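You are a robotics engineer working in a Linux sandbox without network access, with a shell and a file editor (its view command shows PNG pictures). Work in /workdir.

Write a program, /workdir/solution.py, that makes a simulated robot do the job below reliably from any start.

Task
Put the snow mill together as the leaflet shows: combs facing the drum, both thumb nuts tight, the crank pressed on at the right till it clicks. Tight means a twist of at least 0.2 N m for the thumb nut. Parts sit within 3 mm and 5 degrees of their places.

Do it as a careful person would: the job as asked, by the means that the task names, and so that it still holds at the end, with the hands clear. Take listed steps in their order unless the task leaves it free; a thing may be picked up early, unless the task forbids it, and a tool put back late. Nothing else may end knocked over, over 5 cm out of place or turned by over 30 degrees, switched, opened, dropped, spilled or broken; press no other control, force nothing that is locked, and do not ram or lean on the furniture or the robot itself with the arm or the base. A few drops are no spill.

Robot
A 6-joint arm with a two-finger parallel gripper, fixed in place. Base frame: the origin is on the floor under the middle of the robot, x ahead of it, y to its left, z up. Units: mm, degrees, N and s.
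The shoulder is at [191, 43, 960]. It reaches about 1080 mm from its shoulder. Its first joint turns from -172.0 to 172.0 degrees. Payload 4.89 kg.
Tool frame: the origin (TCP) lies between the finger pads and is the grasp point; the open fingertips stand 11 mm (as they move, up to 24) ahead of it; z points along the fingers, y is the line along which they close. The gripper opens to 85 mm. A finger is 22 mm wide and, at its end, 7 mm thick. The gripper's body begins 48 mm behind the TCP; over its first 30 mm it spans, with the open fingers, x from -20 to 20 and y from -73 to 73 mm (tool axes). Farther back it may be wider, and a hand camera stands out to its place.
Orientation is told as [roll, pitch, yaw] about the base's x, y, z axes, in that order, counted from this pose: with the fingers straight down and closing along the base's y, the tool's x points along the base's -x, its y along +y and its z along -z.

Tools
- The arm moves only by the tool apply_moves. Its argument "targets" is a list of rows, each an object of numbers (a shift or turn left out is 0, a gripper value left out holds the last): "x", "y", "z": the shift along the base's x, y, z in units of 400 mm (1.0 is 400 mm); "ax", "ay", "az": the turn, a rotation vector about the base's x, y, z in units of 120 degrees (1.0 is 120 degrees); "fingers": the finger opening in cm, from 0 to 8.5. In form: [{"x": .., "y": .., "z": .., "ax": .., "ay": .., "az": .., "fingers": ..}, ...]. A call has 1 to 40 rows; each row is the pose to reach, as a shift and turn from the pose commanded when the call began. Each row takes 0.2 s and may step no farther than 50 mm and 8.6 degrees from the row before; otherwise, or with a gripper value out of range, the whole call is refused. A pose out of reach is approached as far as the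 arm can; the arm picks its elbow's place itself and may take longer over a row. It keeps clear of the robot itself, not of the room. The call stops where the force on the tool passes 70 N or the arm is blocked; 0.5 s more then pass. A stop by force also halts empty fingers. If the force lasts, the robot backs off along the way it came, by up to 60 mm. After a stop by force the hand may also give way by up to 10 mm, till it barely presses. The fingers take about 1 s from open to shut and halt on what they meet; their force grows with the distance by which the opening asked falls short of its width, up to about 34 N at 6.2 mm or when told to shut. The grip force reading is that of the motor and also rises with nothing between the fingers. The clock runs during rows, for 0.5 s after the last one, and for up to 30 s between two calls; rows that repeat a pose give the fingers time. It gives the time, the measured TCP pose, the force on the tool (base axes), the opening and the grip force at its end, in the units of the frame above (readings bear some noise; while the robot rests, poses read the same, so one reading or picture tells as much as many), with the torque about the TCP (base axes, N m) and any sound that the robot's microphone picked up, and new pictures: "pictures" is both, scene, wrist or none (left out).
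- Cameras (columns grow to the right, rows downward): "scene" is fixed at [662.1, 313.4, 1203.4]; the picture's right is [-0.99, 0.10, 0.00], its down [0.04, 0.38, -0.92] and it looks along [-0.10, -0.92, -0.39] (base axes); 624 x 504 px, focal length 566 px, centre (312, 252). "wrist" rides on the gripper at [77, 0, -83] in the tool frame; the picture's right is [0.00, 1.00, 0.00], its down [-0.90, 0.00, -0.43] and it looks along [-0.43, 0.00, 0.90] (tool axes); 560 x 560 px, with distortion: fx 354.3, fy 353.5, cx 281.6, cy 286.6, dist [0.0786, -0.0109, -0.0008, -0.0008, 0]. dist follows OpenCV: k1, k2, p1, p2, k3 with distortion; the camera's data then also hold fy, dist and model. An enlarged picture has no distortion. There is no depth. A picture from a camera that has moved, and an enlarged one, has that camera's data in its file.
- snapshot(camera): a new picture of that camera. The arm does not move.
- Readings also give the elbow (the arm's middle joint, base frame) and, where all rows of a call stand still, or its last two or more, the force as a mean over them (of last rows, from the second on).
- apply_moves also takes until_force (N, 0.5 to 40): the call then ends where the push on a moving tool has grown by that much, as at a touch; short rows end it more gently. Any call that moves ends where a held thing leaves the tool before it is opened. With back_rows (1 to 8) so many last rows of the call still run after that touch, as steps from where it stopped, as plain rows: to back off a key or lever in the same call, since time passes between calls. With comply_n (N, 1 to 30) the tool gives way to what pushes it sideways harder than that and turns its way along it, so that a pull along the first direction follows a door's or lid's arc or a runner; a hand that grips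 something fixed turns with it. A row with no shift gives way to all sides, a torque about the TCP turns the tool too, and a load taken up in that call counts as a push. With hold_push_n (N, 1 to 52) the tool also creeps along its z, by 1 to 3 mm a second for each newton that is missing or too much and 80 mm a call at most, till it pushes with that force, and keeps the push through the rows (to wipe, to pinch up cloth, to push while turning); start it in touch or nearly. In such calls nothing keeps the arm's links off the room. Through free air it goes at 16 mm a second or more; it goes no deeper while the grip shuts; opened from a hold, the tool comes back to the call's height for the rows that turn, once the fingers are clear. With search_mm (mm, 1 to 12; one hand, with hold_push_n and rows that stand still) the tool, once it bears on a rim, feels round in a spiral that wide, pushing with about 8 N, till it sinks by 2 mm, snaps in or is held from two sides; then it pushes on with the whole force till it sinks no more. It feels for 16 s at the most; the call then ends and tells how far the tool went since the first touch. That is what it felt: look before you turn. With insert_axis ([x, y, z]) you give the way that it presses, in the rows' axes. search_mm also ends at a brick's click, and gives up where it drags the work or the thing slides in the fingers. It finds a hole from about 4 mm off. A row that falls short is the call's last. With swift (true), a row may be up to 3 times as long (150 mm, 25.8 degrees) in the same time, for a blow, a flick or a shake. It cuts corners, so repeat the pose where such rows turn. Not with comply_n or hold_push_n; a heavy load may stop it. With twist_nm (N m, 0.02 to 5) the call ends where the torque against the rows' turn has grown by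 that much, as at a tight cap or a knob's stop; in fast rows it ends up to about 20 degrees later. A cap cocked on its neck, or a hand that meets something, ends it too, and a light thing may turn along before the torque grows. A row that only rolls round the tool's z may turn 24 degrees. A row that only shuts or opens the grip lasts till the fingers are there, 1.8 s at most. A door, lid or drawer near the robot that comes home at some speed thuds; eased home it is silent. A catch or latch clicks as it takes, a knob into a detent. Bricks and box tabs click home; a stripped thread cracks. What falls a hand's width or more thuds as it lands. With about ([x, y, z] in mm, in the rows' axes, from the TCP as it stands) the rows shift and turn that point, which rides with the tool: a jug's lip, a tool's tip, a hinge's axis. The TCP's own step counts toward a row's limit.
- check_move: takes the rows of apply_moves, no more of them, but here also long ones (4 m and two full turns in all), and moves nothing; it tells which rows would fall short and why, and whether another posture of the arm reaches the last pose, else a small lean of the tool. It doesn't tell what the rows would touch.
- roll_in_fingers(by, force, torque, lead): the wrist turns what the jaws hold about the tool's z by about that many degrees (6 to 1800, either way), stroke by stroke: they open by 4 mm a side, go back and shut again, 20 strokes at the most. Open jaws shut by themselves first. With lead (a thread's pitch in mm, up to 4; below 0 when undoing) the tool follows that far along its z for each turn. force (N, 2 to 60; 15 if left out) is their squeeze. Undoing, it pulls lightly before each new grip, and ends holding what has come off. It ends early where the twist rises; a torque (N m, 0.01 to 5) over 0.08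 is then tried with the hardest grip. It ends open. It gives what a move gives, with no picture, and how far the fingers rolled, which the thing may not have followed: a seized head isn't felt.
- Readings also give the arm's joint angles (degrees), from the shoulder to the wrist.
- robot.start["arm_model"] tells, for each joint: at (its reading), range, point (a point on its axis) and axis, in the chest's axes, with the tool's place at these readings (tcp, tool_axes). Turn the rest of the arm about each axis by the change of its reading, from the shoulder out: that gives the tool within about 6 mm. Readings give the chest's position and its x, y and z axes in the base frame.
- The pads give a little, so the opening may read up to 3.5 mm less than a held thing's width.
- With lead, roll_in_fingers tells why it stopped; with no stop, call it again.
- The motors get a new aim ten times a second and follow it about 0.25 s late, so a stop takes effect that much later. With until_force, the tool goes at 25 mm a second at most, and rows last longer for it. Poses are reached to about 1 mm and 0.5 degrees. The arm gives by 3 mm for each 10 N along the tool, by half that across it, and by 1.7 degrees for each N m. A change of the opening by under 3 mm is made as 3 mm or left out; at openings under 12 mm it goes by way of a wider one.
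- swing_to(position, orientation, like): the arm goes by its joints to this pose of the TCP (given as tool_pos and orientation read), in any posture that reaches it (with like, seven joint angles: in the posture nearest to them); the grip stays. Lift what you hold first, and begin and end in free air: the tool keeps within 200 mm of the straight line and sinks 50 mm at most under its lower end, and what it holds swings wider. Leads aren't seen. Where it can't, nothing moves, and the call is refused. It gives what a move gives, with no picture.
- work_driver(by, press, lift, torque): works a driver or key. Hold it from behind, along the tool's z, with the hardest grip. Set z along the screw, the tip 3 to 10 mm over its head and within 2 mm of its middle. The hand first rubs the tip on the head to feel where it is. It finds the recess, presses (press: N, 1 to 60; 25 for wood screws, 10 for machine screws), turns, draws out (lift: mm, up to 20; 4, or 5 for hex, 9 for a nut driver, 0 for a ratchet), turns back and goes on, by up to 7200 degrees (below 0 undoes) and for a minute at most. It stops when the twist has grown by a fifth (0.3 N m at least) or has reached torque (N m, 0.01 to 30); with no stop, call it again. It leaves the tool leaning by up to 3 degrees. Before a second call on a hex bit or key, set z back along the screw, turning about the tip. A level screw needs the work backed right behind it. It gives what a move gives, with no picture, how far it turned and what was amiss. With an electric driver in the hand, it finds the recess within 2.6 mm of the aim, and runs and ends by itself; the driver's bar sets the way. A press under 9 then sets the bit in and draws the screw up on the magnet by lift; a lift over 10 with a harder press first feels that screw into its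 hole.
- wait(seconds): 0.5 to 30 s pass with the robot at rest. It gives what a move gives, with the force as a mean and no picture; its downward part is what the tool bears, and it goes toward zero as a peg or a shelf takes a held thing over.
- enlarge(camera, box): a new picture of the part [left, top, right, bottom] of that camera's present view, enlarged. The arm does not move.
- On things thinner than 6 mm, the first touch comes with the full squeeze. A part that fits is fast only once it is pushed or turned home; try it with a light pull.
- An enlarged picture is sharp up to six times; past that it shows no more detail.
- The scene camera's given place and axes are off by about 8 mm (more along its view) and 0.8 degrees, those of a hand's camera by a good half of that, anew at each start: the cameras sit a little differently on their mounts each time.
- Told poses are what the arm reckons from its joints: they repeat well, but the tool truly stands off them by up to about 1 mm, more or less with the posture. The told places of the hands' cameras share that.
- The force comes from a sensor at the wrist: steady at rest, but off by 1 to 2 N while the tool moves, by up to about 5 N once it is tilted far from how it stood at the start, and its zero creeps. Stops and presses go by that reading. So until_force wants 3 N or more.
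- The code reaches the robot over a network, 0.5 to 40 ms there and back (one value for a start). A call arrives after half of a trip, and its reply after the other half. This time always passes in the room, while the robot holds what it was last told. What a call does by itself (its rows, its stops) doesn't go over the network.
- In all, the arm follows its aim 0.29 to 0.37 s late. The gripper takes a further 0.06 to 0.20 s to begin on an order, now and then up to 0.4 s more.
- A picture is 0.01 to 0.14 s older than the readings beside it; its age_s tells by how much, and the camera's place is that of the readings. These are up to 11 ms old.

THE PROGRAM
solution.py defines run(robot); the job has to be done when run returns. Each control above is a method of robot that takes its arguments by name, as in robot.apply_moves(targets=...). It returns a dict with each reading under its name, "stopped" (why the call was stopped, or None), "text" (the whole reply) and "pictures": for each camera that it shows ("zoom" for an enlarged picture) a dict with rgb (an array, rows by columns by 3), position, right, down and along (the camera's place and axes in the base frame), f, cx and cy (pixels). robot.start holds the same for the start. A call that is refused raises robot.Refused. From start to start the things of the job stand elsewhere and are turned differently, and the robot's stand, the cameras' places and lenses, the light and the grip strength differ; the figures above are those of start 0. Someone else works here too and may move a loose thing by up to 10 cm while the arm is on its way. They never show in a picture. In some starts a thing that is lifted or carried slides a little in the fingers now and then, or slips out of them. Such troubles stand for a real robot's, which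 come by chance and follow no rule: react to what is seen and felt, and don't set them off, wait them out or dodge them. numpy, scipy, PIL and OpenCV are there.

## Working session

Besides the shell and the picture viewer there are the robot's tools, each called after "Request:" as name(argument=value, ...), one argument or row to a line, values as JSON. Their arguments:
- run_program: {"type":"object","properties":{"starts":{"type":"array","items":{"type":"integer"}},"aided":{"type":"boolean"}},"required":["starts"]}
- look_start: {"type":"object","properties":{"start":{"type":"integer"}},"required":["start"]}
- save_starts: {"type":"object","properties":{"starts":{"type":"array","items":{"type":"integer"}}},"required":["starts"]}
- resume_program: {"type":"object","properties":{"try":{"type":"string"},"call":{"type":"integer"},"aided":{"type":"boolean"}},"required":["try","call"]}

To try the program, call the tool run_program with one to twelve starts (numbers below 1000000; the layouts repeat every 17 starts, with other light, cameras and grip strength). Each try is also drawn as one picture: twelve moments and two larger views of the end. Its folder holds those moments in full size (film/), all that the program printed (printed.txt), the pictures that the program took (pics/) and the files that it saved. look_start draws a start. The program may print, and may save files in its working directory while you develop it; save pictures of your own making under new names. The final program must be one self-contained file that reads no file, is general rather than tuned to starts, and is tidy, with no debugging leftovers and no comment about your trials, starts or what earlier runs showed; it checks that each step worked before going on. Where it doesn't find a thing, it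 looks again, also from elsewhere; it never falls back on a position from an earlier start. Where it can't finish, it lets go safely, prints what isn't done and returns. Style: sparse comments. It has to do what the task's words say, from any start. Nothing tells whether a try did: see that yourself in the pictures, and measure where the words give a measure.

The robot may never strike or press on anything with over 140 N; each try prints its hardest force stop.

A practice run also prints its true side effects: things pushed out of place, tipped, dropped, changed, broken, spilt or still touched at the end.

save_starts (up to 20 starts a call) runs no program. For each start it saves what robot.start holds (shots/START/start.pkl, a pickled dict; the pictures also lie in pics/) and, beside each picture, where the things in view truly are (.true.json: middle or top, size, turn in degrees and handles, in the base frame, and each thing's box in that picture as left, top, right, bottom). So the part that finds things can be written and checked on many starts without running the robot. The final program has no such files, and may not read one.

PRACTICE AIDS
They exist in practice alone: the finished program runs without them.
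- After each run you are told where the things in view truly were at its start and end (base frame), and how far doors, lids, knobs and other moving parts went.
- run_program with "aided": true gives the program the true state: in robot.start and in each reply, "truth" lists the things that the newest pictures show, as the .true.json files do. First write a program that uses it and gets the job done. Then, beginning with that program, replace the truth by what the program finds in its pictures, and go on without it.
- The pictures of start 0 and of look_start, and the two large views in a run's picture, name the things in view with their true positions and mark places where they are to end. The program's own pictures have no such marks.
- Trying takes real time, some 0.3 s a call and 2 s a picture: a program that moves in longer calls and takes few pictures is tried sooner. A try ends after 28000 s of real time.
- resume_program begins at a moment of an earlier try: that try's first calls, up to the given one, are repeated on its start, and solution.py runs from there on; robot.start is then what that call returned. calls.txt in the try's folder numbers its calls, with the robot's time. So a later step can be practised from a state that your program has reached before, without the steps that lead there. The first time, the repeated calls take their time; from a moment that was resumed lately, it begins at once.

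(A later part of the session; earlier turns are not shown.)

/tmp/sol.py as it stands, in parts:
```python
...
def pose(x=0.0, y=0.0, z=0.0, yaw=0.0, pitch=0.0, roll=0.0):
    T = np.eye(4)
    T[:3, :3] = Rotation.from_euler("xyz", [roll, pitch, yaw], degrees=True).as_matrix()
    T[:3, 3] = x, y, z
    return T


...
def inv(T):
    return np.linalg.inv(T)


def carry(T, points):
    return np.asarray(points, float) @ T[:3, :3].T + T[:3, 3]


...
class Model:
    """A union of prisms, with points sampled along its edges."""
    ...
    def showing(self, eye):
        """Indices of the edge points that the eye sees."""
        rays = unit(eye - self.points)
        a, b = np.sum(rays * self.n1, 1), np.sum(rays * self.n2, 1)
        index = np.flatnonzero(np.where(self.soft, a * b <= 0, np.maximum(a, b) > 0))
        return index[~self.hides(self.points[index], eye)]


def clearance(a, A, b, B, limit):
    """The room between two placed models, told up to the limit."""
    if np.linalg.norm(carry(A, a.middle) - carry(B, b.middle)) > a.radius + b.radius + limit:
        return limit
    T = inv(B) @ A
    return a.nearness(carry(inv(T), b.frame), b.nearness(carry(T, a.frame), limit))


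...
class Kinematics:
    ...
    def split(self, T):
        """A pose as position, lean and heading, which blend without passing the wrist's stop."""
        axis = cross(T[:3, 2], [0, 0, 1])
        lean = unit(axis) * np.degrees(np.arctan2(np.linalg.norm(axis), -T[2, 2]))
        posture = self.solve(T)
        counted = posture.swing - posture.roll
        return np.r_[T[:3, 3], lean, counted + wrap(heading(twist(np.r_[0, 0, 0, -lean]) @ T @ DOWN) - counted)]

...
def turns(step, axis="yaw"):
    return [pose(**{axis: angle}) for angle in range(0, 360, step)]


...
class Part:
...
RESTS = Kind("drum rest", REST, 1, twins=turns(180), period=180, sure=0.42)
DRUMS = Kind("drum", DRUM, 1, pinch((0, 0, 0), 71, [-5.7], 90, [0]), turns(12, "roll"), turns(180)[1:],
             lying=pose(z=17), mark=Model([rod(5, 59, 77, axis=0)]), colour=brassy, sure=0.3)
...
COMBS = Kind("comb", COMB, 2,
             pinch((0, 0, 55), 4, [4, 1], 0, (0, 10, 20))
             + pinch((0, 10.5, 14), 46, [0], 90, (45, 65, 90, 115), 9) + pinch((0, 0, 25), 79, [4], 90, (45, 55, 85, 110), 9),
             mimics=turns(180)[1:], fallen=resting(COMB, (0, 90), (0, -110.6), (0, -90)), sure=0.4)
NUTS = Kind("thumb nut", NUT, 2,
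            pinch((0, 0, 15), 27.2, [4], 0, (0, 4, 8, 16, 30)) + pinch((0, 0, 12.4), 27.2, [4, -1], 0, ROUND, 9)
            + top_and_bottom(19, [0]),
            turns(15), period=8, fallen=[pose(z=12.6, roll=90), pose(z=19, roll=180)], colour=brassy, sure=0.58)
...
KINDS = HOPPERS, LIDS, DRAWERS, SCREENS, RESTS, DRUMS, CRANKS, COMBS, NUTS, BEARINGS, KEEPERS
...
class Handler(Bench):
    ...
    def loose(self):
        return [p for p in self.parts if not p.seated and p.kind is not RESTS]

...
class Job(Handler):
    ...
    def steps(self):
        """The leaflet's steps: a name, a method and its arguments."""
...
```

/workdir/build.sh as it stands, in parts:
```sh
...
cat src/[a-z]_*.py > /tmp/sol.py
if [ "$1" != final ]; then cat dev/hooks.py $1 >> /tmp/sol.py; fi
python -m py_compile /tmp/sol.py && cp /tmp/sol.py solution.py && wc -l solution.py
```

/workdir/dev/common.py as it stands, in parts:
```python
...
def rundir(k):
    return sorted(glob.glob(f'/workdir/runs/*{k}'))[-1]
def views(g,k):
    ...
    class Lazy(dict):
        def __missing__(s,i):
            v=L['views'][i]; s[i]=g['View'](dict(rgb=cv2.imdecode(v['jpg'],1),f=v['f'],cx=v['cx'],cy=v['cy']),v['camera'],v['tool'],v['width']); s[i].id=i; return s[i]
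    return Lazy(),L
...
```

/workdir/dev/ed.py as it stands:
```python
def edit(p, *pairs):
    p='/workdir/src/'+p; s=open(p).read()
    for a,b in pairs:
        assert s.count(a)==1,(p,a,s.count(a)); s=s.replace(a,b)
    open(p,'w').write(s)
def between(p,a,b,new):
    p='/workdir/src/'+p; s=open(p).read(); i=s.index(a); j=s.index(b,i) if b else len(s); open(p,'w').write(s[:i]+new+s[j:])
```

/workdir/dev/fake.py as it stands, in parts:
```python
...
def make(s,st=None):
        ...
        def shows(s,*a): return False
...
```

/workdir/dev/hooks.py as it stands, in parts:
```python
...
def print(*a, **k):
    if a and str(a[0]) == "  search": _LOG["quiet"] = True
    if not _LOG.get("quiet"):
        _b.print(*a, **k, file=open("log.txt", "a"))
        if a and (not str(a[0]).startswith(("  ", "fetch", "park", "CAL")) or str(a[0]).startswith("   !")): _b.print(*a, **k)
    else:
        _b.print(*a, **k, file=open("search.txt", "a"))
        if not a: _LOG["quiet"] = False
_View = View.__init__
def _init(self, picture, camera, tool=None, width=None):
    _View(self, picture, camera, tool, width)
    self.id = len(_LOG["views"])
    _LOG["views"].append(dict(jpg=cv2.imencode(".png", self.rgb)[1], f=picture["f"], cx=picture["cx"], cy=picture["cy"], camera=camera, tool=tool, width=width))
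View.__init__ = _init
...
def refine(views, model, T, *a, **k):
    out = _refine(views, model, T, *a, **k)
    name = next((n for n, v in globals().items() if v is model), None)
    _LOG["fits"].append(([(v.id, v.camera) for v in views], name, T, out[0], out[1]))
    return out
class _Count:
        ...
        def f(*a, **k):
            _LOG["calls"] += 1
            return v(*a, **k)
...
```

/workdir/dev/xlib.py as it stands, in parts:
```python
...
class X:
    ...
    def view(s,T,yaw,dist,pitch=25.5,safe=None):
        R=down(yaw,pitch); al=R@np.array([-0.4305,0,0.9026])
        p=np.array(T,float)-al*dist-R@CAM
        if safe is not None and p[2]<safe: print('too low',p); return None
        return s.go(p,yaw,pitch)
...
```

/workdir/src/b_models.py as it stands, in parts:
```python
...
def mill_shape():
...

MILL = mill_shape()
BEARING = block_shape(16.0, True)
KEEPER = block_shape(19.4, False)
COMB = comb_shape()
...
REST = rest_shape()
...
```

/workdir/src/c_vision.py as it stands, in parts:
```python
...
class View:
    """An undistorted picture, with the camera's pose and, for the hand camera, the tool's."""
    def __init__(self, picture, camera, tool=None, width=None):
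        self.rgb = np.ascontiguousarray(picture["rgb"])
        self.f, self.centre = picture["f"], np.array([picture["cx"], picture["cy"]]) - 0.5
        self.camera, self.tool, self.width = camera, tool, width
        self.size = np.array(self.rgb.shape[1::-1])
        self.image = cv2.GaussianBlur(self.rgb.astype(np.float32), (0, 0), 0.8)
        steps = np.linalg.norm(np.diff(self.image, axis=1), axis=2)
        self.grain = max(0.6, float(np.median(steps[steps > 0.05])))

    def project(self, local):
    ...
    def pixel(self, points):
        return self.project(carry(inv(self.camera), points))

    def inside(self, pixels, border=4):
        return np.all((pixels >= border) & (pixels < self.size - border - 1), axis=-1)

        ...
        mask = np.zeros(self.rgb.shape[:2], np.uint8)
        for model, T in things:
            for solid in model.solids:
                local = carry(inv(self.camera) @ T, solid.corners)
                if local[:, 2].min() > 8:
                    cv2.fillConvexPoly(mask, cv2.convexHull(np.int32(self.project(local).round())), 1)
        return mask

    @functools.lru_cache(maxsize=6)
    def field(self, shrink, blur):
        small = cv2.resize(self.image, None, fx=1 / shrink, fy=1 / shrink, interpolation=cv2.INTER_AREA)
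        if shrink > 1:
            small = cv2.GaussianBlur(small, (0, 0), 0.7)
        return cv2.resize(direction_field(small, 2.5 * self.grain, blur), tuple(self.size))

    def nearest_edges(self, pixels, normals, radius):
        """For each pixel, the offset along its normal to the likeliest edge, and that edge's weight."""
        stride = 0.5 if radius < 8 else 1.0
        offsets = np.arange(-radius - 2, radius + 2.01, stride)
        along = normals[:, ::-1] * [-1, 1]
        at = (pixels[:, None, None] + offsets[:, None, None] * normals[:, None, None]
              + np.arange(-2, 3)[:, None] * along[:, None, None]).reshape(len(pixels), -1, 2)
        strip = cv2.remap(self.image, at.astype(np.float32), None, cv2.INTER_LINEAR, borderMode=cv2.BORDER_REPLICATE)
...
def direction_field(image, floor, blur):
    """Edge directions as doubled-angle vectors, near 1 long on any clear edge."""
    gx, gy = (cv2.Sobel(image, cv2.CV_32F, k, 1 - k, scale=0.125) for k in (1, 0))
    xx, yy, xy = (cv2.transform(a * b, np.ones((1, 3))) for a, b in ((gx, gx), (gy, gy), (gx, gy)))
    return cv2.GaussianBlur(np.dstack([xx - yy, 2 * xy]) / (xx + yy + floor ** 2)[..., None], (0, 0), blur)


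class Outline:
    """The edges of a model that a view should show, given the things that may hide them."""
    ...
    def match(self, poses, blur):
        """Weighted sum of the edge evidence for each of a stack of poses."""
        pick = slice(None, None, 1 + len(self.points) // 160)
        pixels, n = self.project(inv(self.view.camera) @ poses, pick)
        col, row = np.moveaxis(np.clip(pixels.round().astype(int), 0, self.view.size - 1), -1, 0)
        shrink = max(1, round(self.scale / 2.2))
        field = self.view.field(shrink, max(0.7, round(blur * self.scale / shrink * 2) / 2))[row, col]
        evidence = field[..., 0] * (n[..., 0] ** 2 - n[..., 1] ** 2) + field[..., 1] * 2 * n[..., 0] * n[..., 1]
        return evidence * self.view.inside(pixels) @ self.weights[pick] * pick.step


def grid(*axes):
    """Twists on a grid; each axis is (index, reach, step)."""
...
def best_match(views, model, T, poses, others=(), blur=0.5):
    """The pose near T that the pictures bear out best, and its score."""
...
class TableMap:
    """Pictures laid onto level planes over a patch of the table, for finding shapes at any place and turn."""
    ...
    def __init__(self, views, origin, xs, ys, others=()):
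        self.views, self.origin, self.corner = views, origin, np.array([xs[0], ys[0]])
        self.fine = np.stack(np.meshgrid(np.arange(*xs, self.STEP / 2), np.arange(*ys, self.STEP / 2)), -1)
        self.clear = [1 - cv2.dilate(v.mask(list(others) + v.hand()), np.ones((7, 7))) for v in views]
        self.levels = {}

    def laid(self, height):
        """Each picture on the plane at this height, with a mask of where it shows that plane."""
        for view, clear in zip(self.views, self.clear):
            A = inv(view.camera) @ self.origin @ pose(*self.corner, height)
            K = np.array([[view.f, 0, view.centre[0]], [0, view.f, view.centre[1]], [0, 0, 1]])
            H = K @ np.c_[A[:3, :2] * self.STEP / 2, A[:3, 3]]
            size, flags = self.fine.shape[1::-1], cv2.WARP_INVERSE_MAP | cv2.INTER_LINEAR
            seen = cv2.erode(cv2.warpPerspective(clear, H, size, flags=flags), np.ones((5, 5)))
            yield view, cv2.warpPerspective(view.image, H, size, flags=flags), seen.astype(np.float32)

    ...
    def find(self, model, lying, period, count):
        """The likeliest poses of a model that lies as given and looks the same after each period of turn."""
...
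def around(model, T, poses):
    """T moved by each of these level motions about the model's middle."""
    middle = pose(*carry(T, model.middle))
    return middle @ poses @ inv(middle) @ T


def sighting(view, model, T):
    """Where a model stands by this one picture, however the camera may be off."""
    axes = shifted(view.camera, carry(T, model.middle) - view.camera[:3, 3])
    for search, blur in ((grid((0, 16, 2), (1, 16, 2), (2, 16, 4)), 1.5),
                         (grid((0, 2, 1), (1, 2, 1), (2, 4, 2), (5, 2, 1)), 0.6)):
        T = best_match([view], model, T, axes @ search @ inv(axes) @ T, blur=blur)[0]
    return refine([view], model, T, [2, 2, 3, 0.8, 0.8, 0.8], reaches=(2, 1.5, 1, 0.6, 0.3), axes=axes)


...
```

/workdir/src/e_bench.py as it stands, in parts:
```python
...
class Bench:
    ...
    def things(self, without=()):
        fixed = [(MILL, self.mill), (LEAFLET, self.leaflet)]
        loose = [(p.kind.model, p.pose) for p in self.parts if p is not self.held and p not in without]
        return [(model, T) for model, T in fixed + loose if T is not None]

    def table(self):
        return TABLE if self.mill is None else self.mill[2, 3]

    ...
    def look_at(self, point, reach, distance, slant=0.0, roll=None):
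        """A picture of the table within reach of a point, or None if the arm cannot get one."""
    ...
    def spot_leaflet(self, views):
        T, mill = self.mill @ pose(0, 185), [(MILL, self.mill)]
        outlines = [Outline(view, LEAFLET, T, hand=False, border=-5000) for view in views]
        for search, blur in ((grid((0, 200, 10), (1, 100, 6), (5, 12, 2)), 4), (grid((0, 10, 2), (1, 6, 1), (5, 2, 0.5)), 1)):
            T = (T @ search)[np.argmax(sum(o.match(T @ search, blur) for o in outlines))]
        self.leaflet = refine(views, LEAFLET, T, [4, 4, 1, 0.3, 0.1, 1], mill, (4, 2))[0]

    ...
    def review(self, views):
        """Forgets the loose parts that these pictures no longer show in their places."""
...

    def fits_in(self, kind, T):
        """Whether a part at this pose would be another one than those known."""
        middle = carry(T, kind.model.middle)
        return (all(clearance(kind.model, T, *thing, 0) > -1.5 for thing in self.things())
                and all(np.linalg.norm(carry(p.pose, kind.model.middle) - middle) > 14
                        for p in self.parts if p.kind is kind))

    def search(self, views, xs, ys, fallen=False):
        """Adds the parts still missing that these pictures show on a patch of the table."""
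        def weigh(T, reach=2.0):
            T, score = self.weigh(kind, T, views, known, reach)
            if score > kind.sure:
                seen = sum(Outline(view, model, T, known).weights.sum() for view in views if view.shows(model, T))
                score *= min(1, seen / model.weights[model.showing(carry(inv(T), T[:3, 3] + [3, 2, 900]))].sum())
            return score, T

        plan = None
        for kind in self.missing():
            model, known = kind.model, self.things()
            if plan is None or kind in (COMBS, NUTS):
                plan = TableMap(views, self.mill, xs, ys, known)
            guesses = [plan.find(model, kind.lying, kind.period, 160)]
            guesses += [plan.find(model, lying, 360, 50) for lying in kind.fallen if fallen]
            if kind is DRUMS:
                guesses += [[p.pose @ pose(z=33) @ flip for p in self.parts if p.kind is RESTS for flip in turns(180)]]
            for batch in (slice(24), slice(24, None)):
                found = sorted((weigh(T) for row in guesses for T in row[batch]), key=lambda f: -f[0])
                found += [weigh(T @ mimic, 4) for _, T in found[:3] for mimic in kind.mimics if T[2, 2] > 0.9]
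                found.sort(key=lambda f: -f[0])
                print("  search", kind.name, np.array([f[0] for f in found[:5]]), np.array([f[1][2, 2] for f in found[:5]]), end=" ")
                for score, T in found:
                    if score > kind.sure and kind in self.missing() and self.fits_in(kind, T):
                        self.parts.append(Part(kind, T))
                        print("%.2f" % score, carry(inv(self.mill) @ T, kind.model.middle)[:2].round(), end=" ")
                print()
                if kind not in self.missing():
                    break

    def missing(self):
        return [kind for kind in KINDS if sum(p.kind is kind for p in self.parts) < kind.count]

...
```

View /workdir/v/t.png

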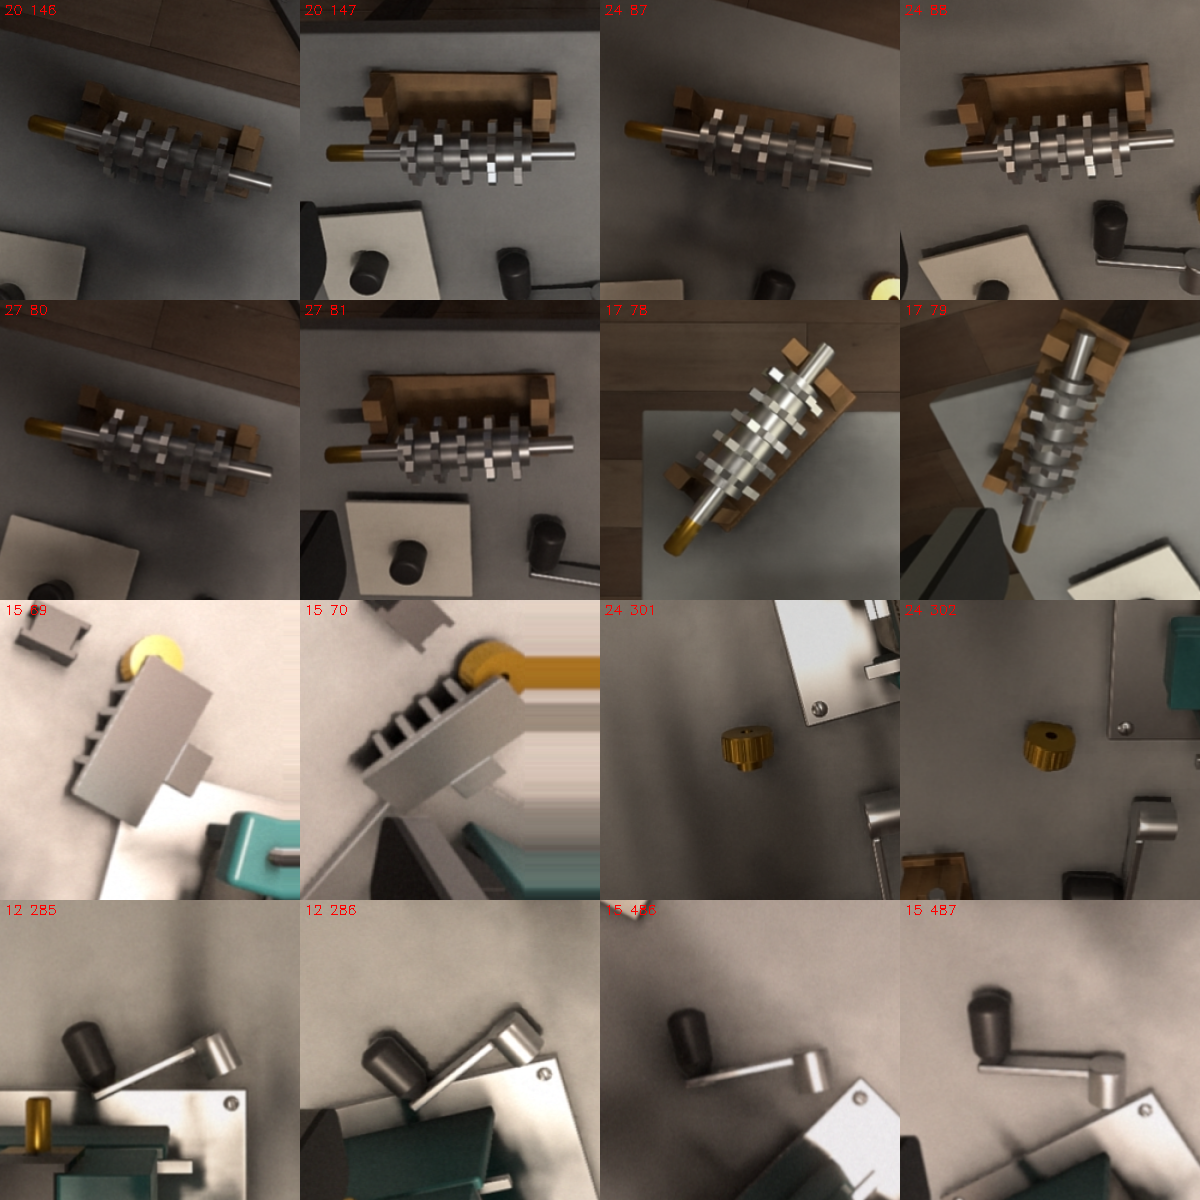

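```bash
cd /workdir/dev && cat > /tmp/e5.py <<'EOF'
from ed import *
edit('c_vision.py',
('''        self.grain = max(0.6, float(np.median(steps[steps > 0.05])))
''','''        self.grain, self.fields = max(0.6, float(np.median(steps[steps > 0.05]))), {}
'''),
('''    @functools.lru_cache(maxsize=6)
    def field(self, shrink, blur):
        small = cv2.resize(self.image, None, fx=1 / shrink, fy=1 / shrink, interpolation=cv2.INTER_AREA)
        if shrink > 1:
            small = cv2.GaussianBlur(small, (0, 0), 0.7)
        return cv2.resize(direction_field(small, 2.5 * self.grain, blur), tuple(self.size))
''','''    def field(self, shrink, blur):
        """The direction field, in hundredths."""
        if (shrink, blur) not in self.fields:
            small = cv2.resize(self.image, None, fx=1 / shrink, fy=1 / shrink, interpolation=cv2.INTER_AREA)
            if shrink > 1:
                small = cv2.GaussianBlur(small, (0, 0), 0.7)
            field = cv2.resize(direction_field(small, 2.5 * self.grain, blur), tuple(self.size))
            self.fields[shrink, blur] = np.int8(np.round(100 * field))
        return self.fields[shrink, blur]
'''),
('round(blur * self.scale / shrink * 2) / 2))[row, col]','round(blur * self.scale / shrink * 2) / 2))[row, col] / 100'),
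('''        self.fine = np.stack(np.meshgrid(np.arange(*xs, self.STEP / 2), np.arange(*ys, self.STEP / 2)), -1)
''','''        self.size = tuple(int(2 * (high - low) / self.STEP) for low, high in (xs, ys))
'''),
('size, flags = self.fine.shape[1::-1], cv2','size, flags = self.size, cv2'),
('''def sighting(view''','''def propped(views, model, T, others):
    """The pose near T of a part that may lie askew on something."""
    for search, blur in ((grid((0, 4, 2), (1, 4, 2), (2, 10, 2)), 1.2), (grid((3, 20, 4), (4, 20, 4), (5, 8, 4)), 1.0),
                         (grid((0, 2, 1), (1, 2, 1), (2, 3, 1)), 0.8), (grid((3, 6, 2), (4, 6, 2), (5, 4, 2)), 0.6)):
        T = best_match(views, model, T, around(model, T, search), others, blur)[0]
    return refine(views, model, T, [1.5, 1.5, 2, 3, 3, 3], others)[0]


def sighting(view'''),
('"""T moved by each of these level motions about the model\'s middle."""','"""T moved by each of these motions about the model\'s middle."""'))
between('e_bench.py','    def fits_in(self',None,'''    def fits_in(self, kind, T):
        """Whether a part at this pose would be another one than those known."""
        middle = carry(T, kind.model.middle)
        return all(clearance(kind.model, T, other, O, 0) > (-1.5 if other is kind.model else -4)
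                   and (other is not kind.model or np.linalg.norm(carry(O, other.middle) - middle) > 14)
                   for other, O in self.things())

    def candidates(self, kind, views, plan, lyings, batch=slice(24), askew=0):
        """The places where these pictures may show a part, as (score, pose), the best first."""
        def weigh(T, reach=2.0):
            T, score = self.weigh(kind, T, views, known, reach)
            if score > kind.sure / 2:
                seen = sum(Outline(view, model, T, known).weights.sum() for view in views if view.shows(model, T))
                score *= min(1, seen / model.weights[model.showing(carry(inv(T), T[:3, 3] + [3, 2, 900]))].sum())
            return score, T

        def best_first(found):
            return sorted(found, key=lambda f: -f[0])

        model, known = kind.model, self.things()
        guesses = [T for lying in lyings
                   for T in plan.find(model, lying, kind.period if lying is kind.lying else 360, batch.stop)[batch]]
        if kind is DRUMS:
            guesses += [p.pose @ pose(y=y, z=z) @ flip for p in self.parts if p.kind is RESTS for flip in turns(180)
                        for y, z in ((0, 33), (12, 40), (-12, 40))]
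        found = best_first(map(weigh, guesses))
        found = best_first(found + [weigh(T @ mimic, 4) for _, T in found[:3] for mimic in kind.mimics if T[2, 2] > 0.9])
        for _, T in found[:askew]:
            score, T = weigh(propped(views, model, T, known), 0)
            if carry(T, model.corners)[:, 2].min() > self.table() - 2.5:
                found.append((0.88 * score, T))
        found = best_first(found)
        print("  search", kind.name, len(views), np.array([f[0] for f in found[:5]]), np.array([f[1][2, 2] for f in found[:5]]))
        print()
        return found

    def missing(self):
        return [kind for kind in KINDS if sum(p.kind is kind for p in self.parts) < kind.count]

    def search(self, views, xs, ys):
        """Adds the missing parts that these pictures show standing on a patch of the table."""
        plan = None
        for kind in self.missing():
            if plan is None or kind in (COMBS, NUTS):
                plan = TableMap(views, self.mill, xs, ys, self.things())
            for batch in (slice(24), slice(24, 160)):
                for score, T in self.candidates(kind, views, plan, [kind.lying], batch) if kind in self.missing() else ():
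                    if score > kind.sure and kind in self.missing() and self.fits_in(kind, T):
                        self.parts.append(Part(kind, T))

    def hunt(self, views, xs, ys, checked):
        """Looks closely at each place of a patch where a missing part may lie, in any way, but those checked before."""
        def bare(views, xs, ys):
            return TableMap(views, self.mill, xs, ys, [(TOWER if m is MILL else m, T) for m, T in self.things() if m is not REST])

        plan = bare(views, xs, ys)
        for kind in self.missing():
            lyings, looks = (kind.lying, *kind.fallen), 0
            for score, T in self.candidates(kind, views, plan, lyings, slice(40), 3):
                point = carry(T, kind.model.middle)
                if score < 0.5 * kind.sure or looks == 3 or kind not in self.missing():
                    break
                if self.fits_in(kind, T) and all(k is not kind or np.linalg.norm(point - at) > 35 for k, at in checked):
                    checked.append((kind, point))
                    looks, (x, y, _) = looks + 1, carry(inv(self.mill), point)
                    close = self.circle(point, kind.model.radius + 45)
                    near = bare(close, (x - 110, x + 110), (y - 110, y + 110))
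                    for score, U in self.candidates(kind, close, near, lyings, slice(10), 5) if close else ():
                        if score > 0.85 * kind.sure and self.fits_in(kind, U):
                            self.parts.append(Part(kind, U))
                            break

    def circle(self, point, reach):
        """Close pictures of a point from above and from three sides."""
        return list(filter(None, (self.look_at(point, reach, 220, slant, roll)
                                  for slant, roll in ((0, None), (25, -110), (25, 0), (25, 110)))))

    def survey(self, fallen=False):
        """Looks over the table, from above and then from other sides, till all parts are found."""
        views, checked, patch = [], [], ((-450, 420), (-330, 230))
        for slant, shift in ((0, 0), (25, 50), (35, -50)):
            for x, y in ((0, -170), (-260, -170), (-260, 60), (0, 70), (240, 60), (240, -170)):
                views += filter(None, [self.look_at(carry(self.mill, [x + shift, y, 10]), 190, 340, slant)])
            self.spot_leaflet(views)
            self.review(views)
            if not fallen:
                self.search(views, *patch)
            if fallen or slant:
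                self.hunt(views, *patch, checked)
            if not self.missing():
                return

    def find_again(self, point):
        """Looks what has changed around a point, and then, for what is missing, all over the table."""
        views, checked, (x, y, _) = [], [], carry(inv(self.mill), point)
        for shots in (((0, 0, 0), (25, 0, -40)), ((0, 70, 30), (0, -70, 30))):
            for slant, dx, dy in shots:
                views += filter(None, [self.look_at(carry(self.mill, [x + dx, y + dy, 10]), 170, 300, slant)])
            self.review(views)
            self.hunt(views, (x - 190, x + 190), (y - 190, y + 190), checked)
            if not self.missing():
                return
        self.survey(True)
''')
edit('b_models.py',('MILL = mill_shape()\n','MILL = mill_shape()\nTOWER = Model(MILL.solids[1:], 20)\n'))
s=open('hooks.py').read()
s=s.replace('''jpg=cv2.imencode(".png", self.rgb)[1], ''','''at=_put(cv2.imencode(".png", self.rgb)[1]), ''').replace('_View = View.__init__','''def _put(b):
    with open("views.bin", "ab") as f: at = f.tell(); f.write(b.tobytes())
    return at, len(b)
_View = View.__init__''')
open('hooks.py','w').write(s)
s=open('common.py').read()
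s=s.replace("v=L['views'][i]; ","v=L['views'][i]; v['jpg']=v['jpg'] if 'jpg' in v else np.fromfile(rundir(k)+'/views.bin',np.uint8,v['at'][1],offset=v['at'][0]); ")
open('common.py','w').write(s)
EOF
./py /tmp/e5.py; cat > hunt.py <<'EOF'
# offline test of the hunt on the pictures taken after a drop
from fake import *
import re,io,contextlib
def cases(run):
    out=[]; step=None
    for l in open(rundir(run)+'/log.txt'):
        if l.startswith('  == step'): step=int(l.split()[2])
        m=re.match(r'  DROP (.*) row.*at \[(.*)\].*view (\d+)',l)
        if m: out.append(dict(step=step,name=m[1],at=np.array(m[2].split(),float),view=int(m[3]),true=[]))
        m=re.match(r"  TRUE \[(.*?)\].*tilt': (\d+)",l)
        if m: out[-1]['true'].append((np.array(m[1].split(),float),int(m[2])))
    return out
def test(run,c,V,L,verbose=False):
    st=L['states'][c['step']]; j=make(int(run.split('start')[1]),st); j.arm.mount=st['mount']
    kind=next(k for k in KINDS if k.name==c['name']); n=kind.count
    nxt=L['states'][min(c['step']+1,len(L['states'])-1)]
    mine=[p for p in j.loose() if p.kind is kind]
    if not c['true'] or not mine: return
    t,tl=min(c['true'],key=lambda t:min(0,-min(np.linalg.norm(carry(inv(j.mill)@p.pose,kind.model.middle)-t[0]) for p in j.parts if p.kind is kind))+1000*(t[0][2]>100))
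    if t[2]<-100: return
    j.parts.remove(min(mine,key=lambda p:np.linalg.norm(carry(inv(j.mill),p.pose[:3,3])-c['at'])))
    j.missing=lambda:[kind] if sum(p.kind is kind for p in j.parts)<n else []
    wide=[V[c['view']+i] for i in range(2)]; j.review(wide) if 0 else None
    end=min(len(L['views']),c['view']+(30 if nxt is st or nxt['call']-st['call']>400 else 5))
    def circle(point,reach):
        vs=[V[i] for i in range(c['view'],end) if V[i].width>80 and V[i].inside(V[i].pixel(point),60)]
        vs.sort(key=lambda v:-v.f/np.linalg.norm(v.camera[:3,3]-point)); return vs[:4]
    j.circle=circle; before=list(j.parts); t0=time.time(); out=io.StringIO()
    with contextlib.redirect_stdout(out): j.hunt(wide,(c['at'][0]-190,c['at'][0]+190),(c['at'][1]-190,c['at'][1]+190),[])
    new=[p for p in j.parts if p not in before]
    print(run[9:],c['view'],c['name'],'T',t,tl,'|',*[f"err {carry(inv(j.mill)@p.pose,kind.model.middle).round()-t} up {p.pose[2,:3].round(2)}" for p in new] or ['NONE'],round(time.time()-t0),'s',*[l.split('[')[1][:9] for l in out.getvalue().splitlines() if l],flush=True)
    return j,new,wide
if __name__=='__main__':
    for run in sys.argv[2:]:
        V,L=views(g,run)
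        for c in cases(run):
            if sys.argv[1]=='all' or c['name'] in sys.argv[1].split(','): test(run,c,V,L); V.clear()
EOF
(timeout 560 ./py hunt.py "drum,thumb nut,comb,crank,keeper" 026_start12 026_start15 026_start17 > /tmp/f1.txt 2>&1 & timeout 560 ./py hunt.py "drum,thumb nut,comb,crank,keeper" 026_start20 026_start22 026_start24 026_start27 > /tmp/f2.txt 2>&1; wait); cat /tmp/f1.txt /tmp/f2.txt | tr -s ' ' | cut -c1-150
```

```text
12 18 thumb nut T [ -95. -151. 10.] 0 | err [-1. 0. 0.] up [-0. -0. 1.] 4 s 0.86 0.75 0.79 0.77
12 54 comb T [ -70. -210. 31.] 0 | err [ 0. 0. -1.] up [0. 0. 1.] 8 s 0.61 0.55 0.51 0.51
12 64 drum T [ 212. -231. 34.] 90 | err [ 0. -1. -1.] up [-0. -0. 1.] 5 s 0.48 0.44 0.42 0.42
12 78 keeper T [-112. -20. 11.] 0 | err [ 0. -1. -1.] up [-0. 0. 1.] 6 s 0.61 0.53 0.51 0.46
12 275 thumb nut T [ -93. -123. 10.] 0 | err [ 0. 0. -1.] up [-0. -0. 1.] 4 s 0.92 0.81 0.82 0.72
12 285 crank T [ 97. -39. 12.] 93 | err [-1. -1. -1.] up [ 0.04 -0.02 1. ] 5 s 0.58 0.4 0.56 0.36
15 24 thumb nut T [-180. 106. 10.] 180 | err [0. 0. 0.] up [ 0. -0. -1.] 4 s 0.85 0.85 0.83 0.83
15 69 comb T [-82. -90. 10.] 103 | err [ 76. -35. -5.] up [ 0. -0.94 -0.35] 8 s 0.6 0.5 0.42 0.4 
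15 264 drum T [ 144. -124. 18.] 90 | NONE 6 s 0.5 0.44 0.22 0.2 
15 433 keeper T [ 49. 124. 11.] 180 | err [ 0. -1. -1.] up [ 0. -0. -1.] 9 s 0.58 0.57 0.5 0.5 
15 486 crank T [130. -60. 12.] 88 | err [-1. 0. 0.] up [ 0.04 -0.02 1. ] 5 s 0.59 0.52 0.54 0.47
17 24 comb T [ -91. -191. 9.] 90 | err [ 0. -1. 0.] up [0. 1. 0.] 9 s 0.71 0.59 0.64 0.56
17 66 comb T [-107. -189. 9.] 90 | err [-1. -1. 0.] up [-0. 1. 0.] 8 s 0.71 0.62 0.67 0.59
17 78 drum T [ 282. -244. 39.] 86 | NONE 2 s 0.17 0.16
17 262 keeper T [-199. -20. 10.] 0 | err [ 1. -1. -1.] up [0. 0. 1.] 5 s 0.6 0.53 0.58 0.51
20 108 comb T [ 4. -184. 10.] 90 | err [-2. 1. 0.] up [ 0. 1. -0.] 9 s 0.65 0.59 0.59 0.52
20 146 drum T [ 220. -221. 41.] 90 | err [-1. 2. 0.] up [0. 0. 1.] 5 s 0.5 0.49 0.46 0.46
20 372 keeper T [-164. -138. 12.] 180 | err [-2. 1. -2.] up [-0. -0. -1.] 8 s 0.68 0.66 0.57 0.56
20 418 crank T [127. -50. 12.] 88 | err [-2. 1. 0.] up [ 0.04 -0.02 1. ] 5 s 0.64 0.55 0.58 0.48
22 24 thumb nut T [ -89. -166. 10.] 0 | err [0. 0. 0.] up [-0. 0. 1.] 3 s 0.91 0.8 0.83 0.73
22 65 comb T [ 83. -106. 31.] 0 | err [ 0. 0. -1.] up [-0. 0. 1.] 10 s 0.67 0.67 0.49 0.49
22 75 drum T [ 194. -166. 19.] 90 | err [ 1. 0. -1.] up [-0. 0. 1.] 4 s 0.41 0.41 0.45 0.45
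22 97 keeper T [-172. -196. 11.] 0 | err [ 0. 0. -1.] up [-0. 0. 1.] 6 s 0.6 0.6 0.62 0.54
22 353 crank T [120. -48. 12.] 88 | err [-1. 0. -1.] up [ 0.04 -0.02 1. ] 5 s 0.54 0.47 0.56 0.47
24 18 thumb nut T [-122. -193. 10.] 0 | err [0. 0. 0.] up [-0. -0. 1.] 3 s 0.9 0.8 0.84 0.73
24 59 comb T [-107. -129. 10.] 90 | err [0. 0. 0.] up [-0. 1. -0.] 10 s 0.76 0.65 0.64 0.56
24 87 drum T [ 224. -185. 41.] 90 | NONE 2 s 0.19 0.17
24 277 keeper T [ 18. -178. 11.] 0 | err [-1. -1. -1.] up [-0. 0. 1.] 7 s 0.57 0.53 0.54 0.48
24 301 thumb nut T [ 76. -127. 13.] 90 | NONE 8 s 0.53 0.53 0.38 0.38 0.47 0.45 0.25 0.25
27 68 comb T [ 28. -166. 10.] 90 | err [0. 1. 0.] up [ 0. 1. -0.] 8 s 0.72 0.63 0.64 0.57
27 80 drum T [ 232. -219. 41.] 90 | NONE 2 s 0.1 0.09
27 261 keeper T [-313. -131. 10.] 0 | err [ 1. 0. -1.] up [-0. 0. 1.] 6 s 0.53 0.53 0.51 0.45
27 285 thumb nut T [-123. -59. 10.] 0 | err [ 0. -1. 0.] up [-0. -0. 1.] 3 s 0.92 0.82 0.81 0.71
```

```bash
cd /workdir && ls && cat build.sh && wc -l src/*.py && ls runs | tail -30
```

```text
build.sh
dev
pics
runs
shots
solution.py
src
start0
v
#!/bin/bash
cd /workdir
cat src/[a-z]_*.py > /tmp/sol.py
if [ "$1" != final ]; then cat dev/hooks.py $1 >> /tmp/sol.py; fi
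python -m py_compile /tmp/sol.py && cp /tmp/sol.py solution.py && wc -l solution.py
  177 src/a_geom.py
  115 src/b_models.py
  319 src/c_vision.py
  178 src/d_arm.py
   89 src/d_kinds.py
  340 src/e_bench.py
  319 src/f_hands.py
  309 src/g_job.py
 1846 total
023_start10
023_start11
023_start12
023_start13
023_start14
023_start16
023_start2
023_start4
023_start6
023_start7
023_start9
024_start4
025_start1
025_start12
025_start13
025_start14
025_start15
025_start16
025_start2
025_start4
025_start6
025_start9
026_start12
026_start15
026_start17
026_start20
026_start22
026_start24
026_start25
026_start27
```

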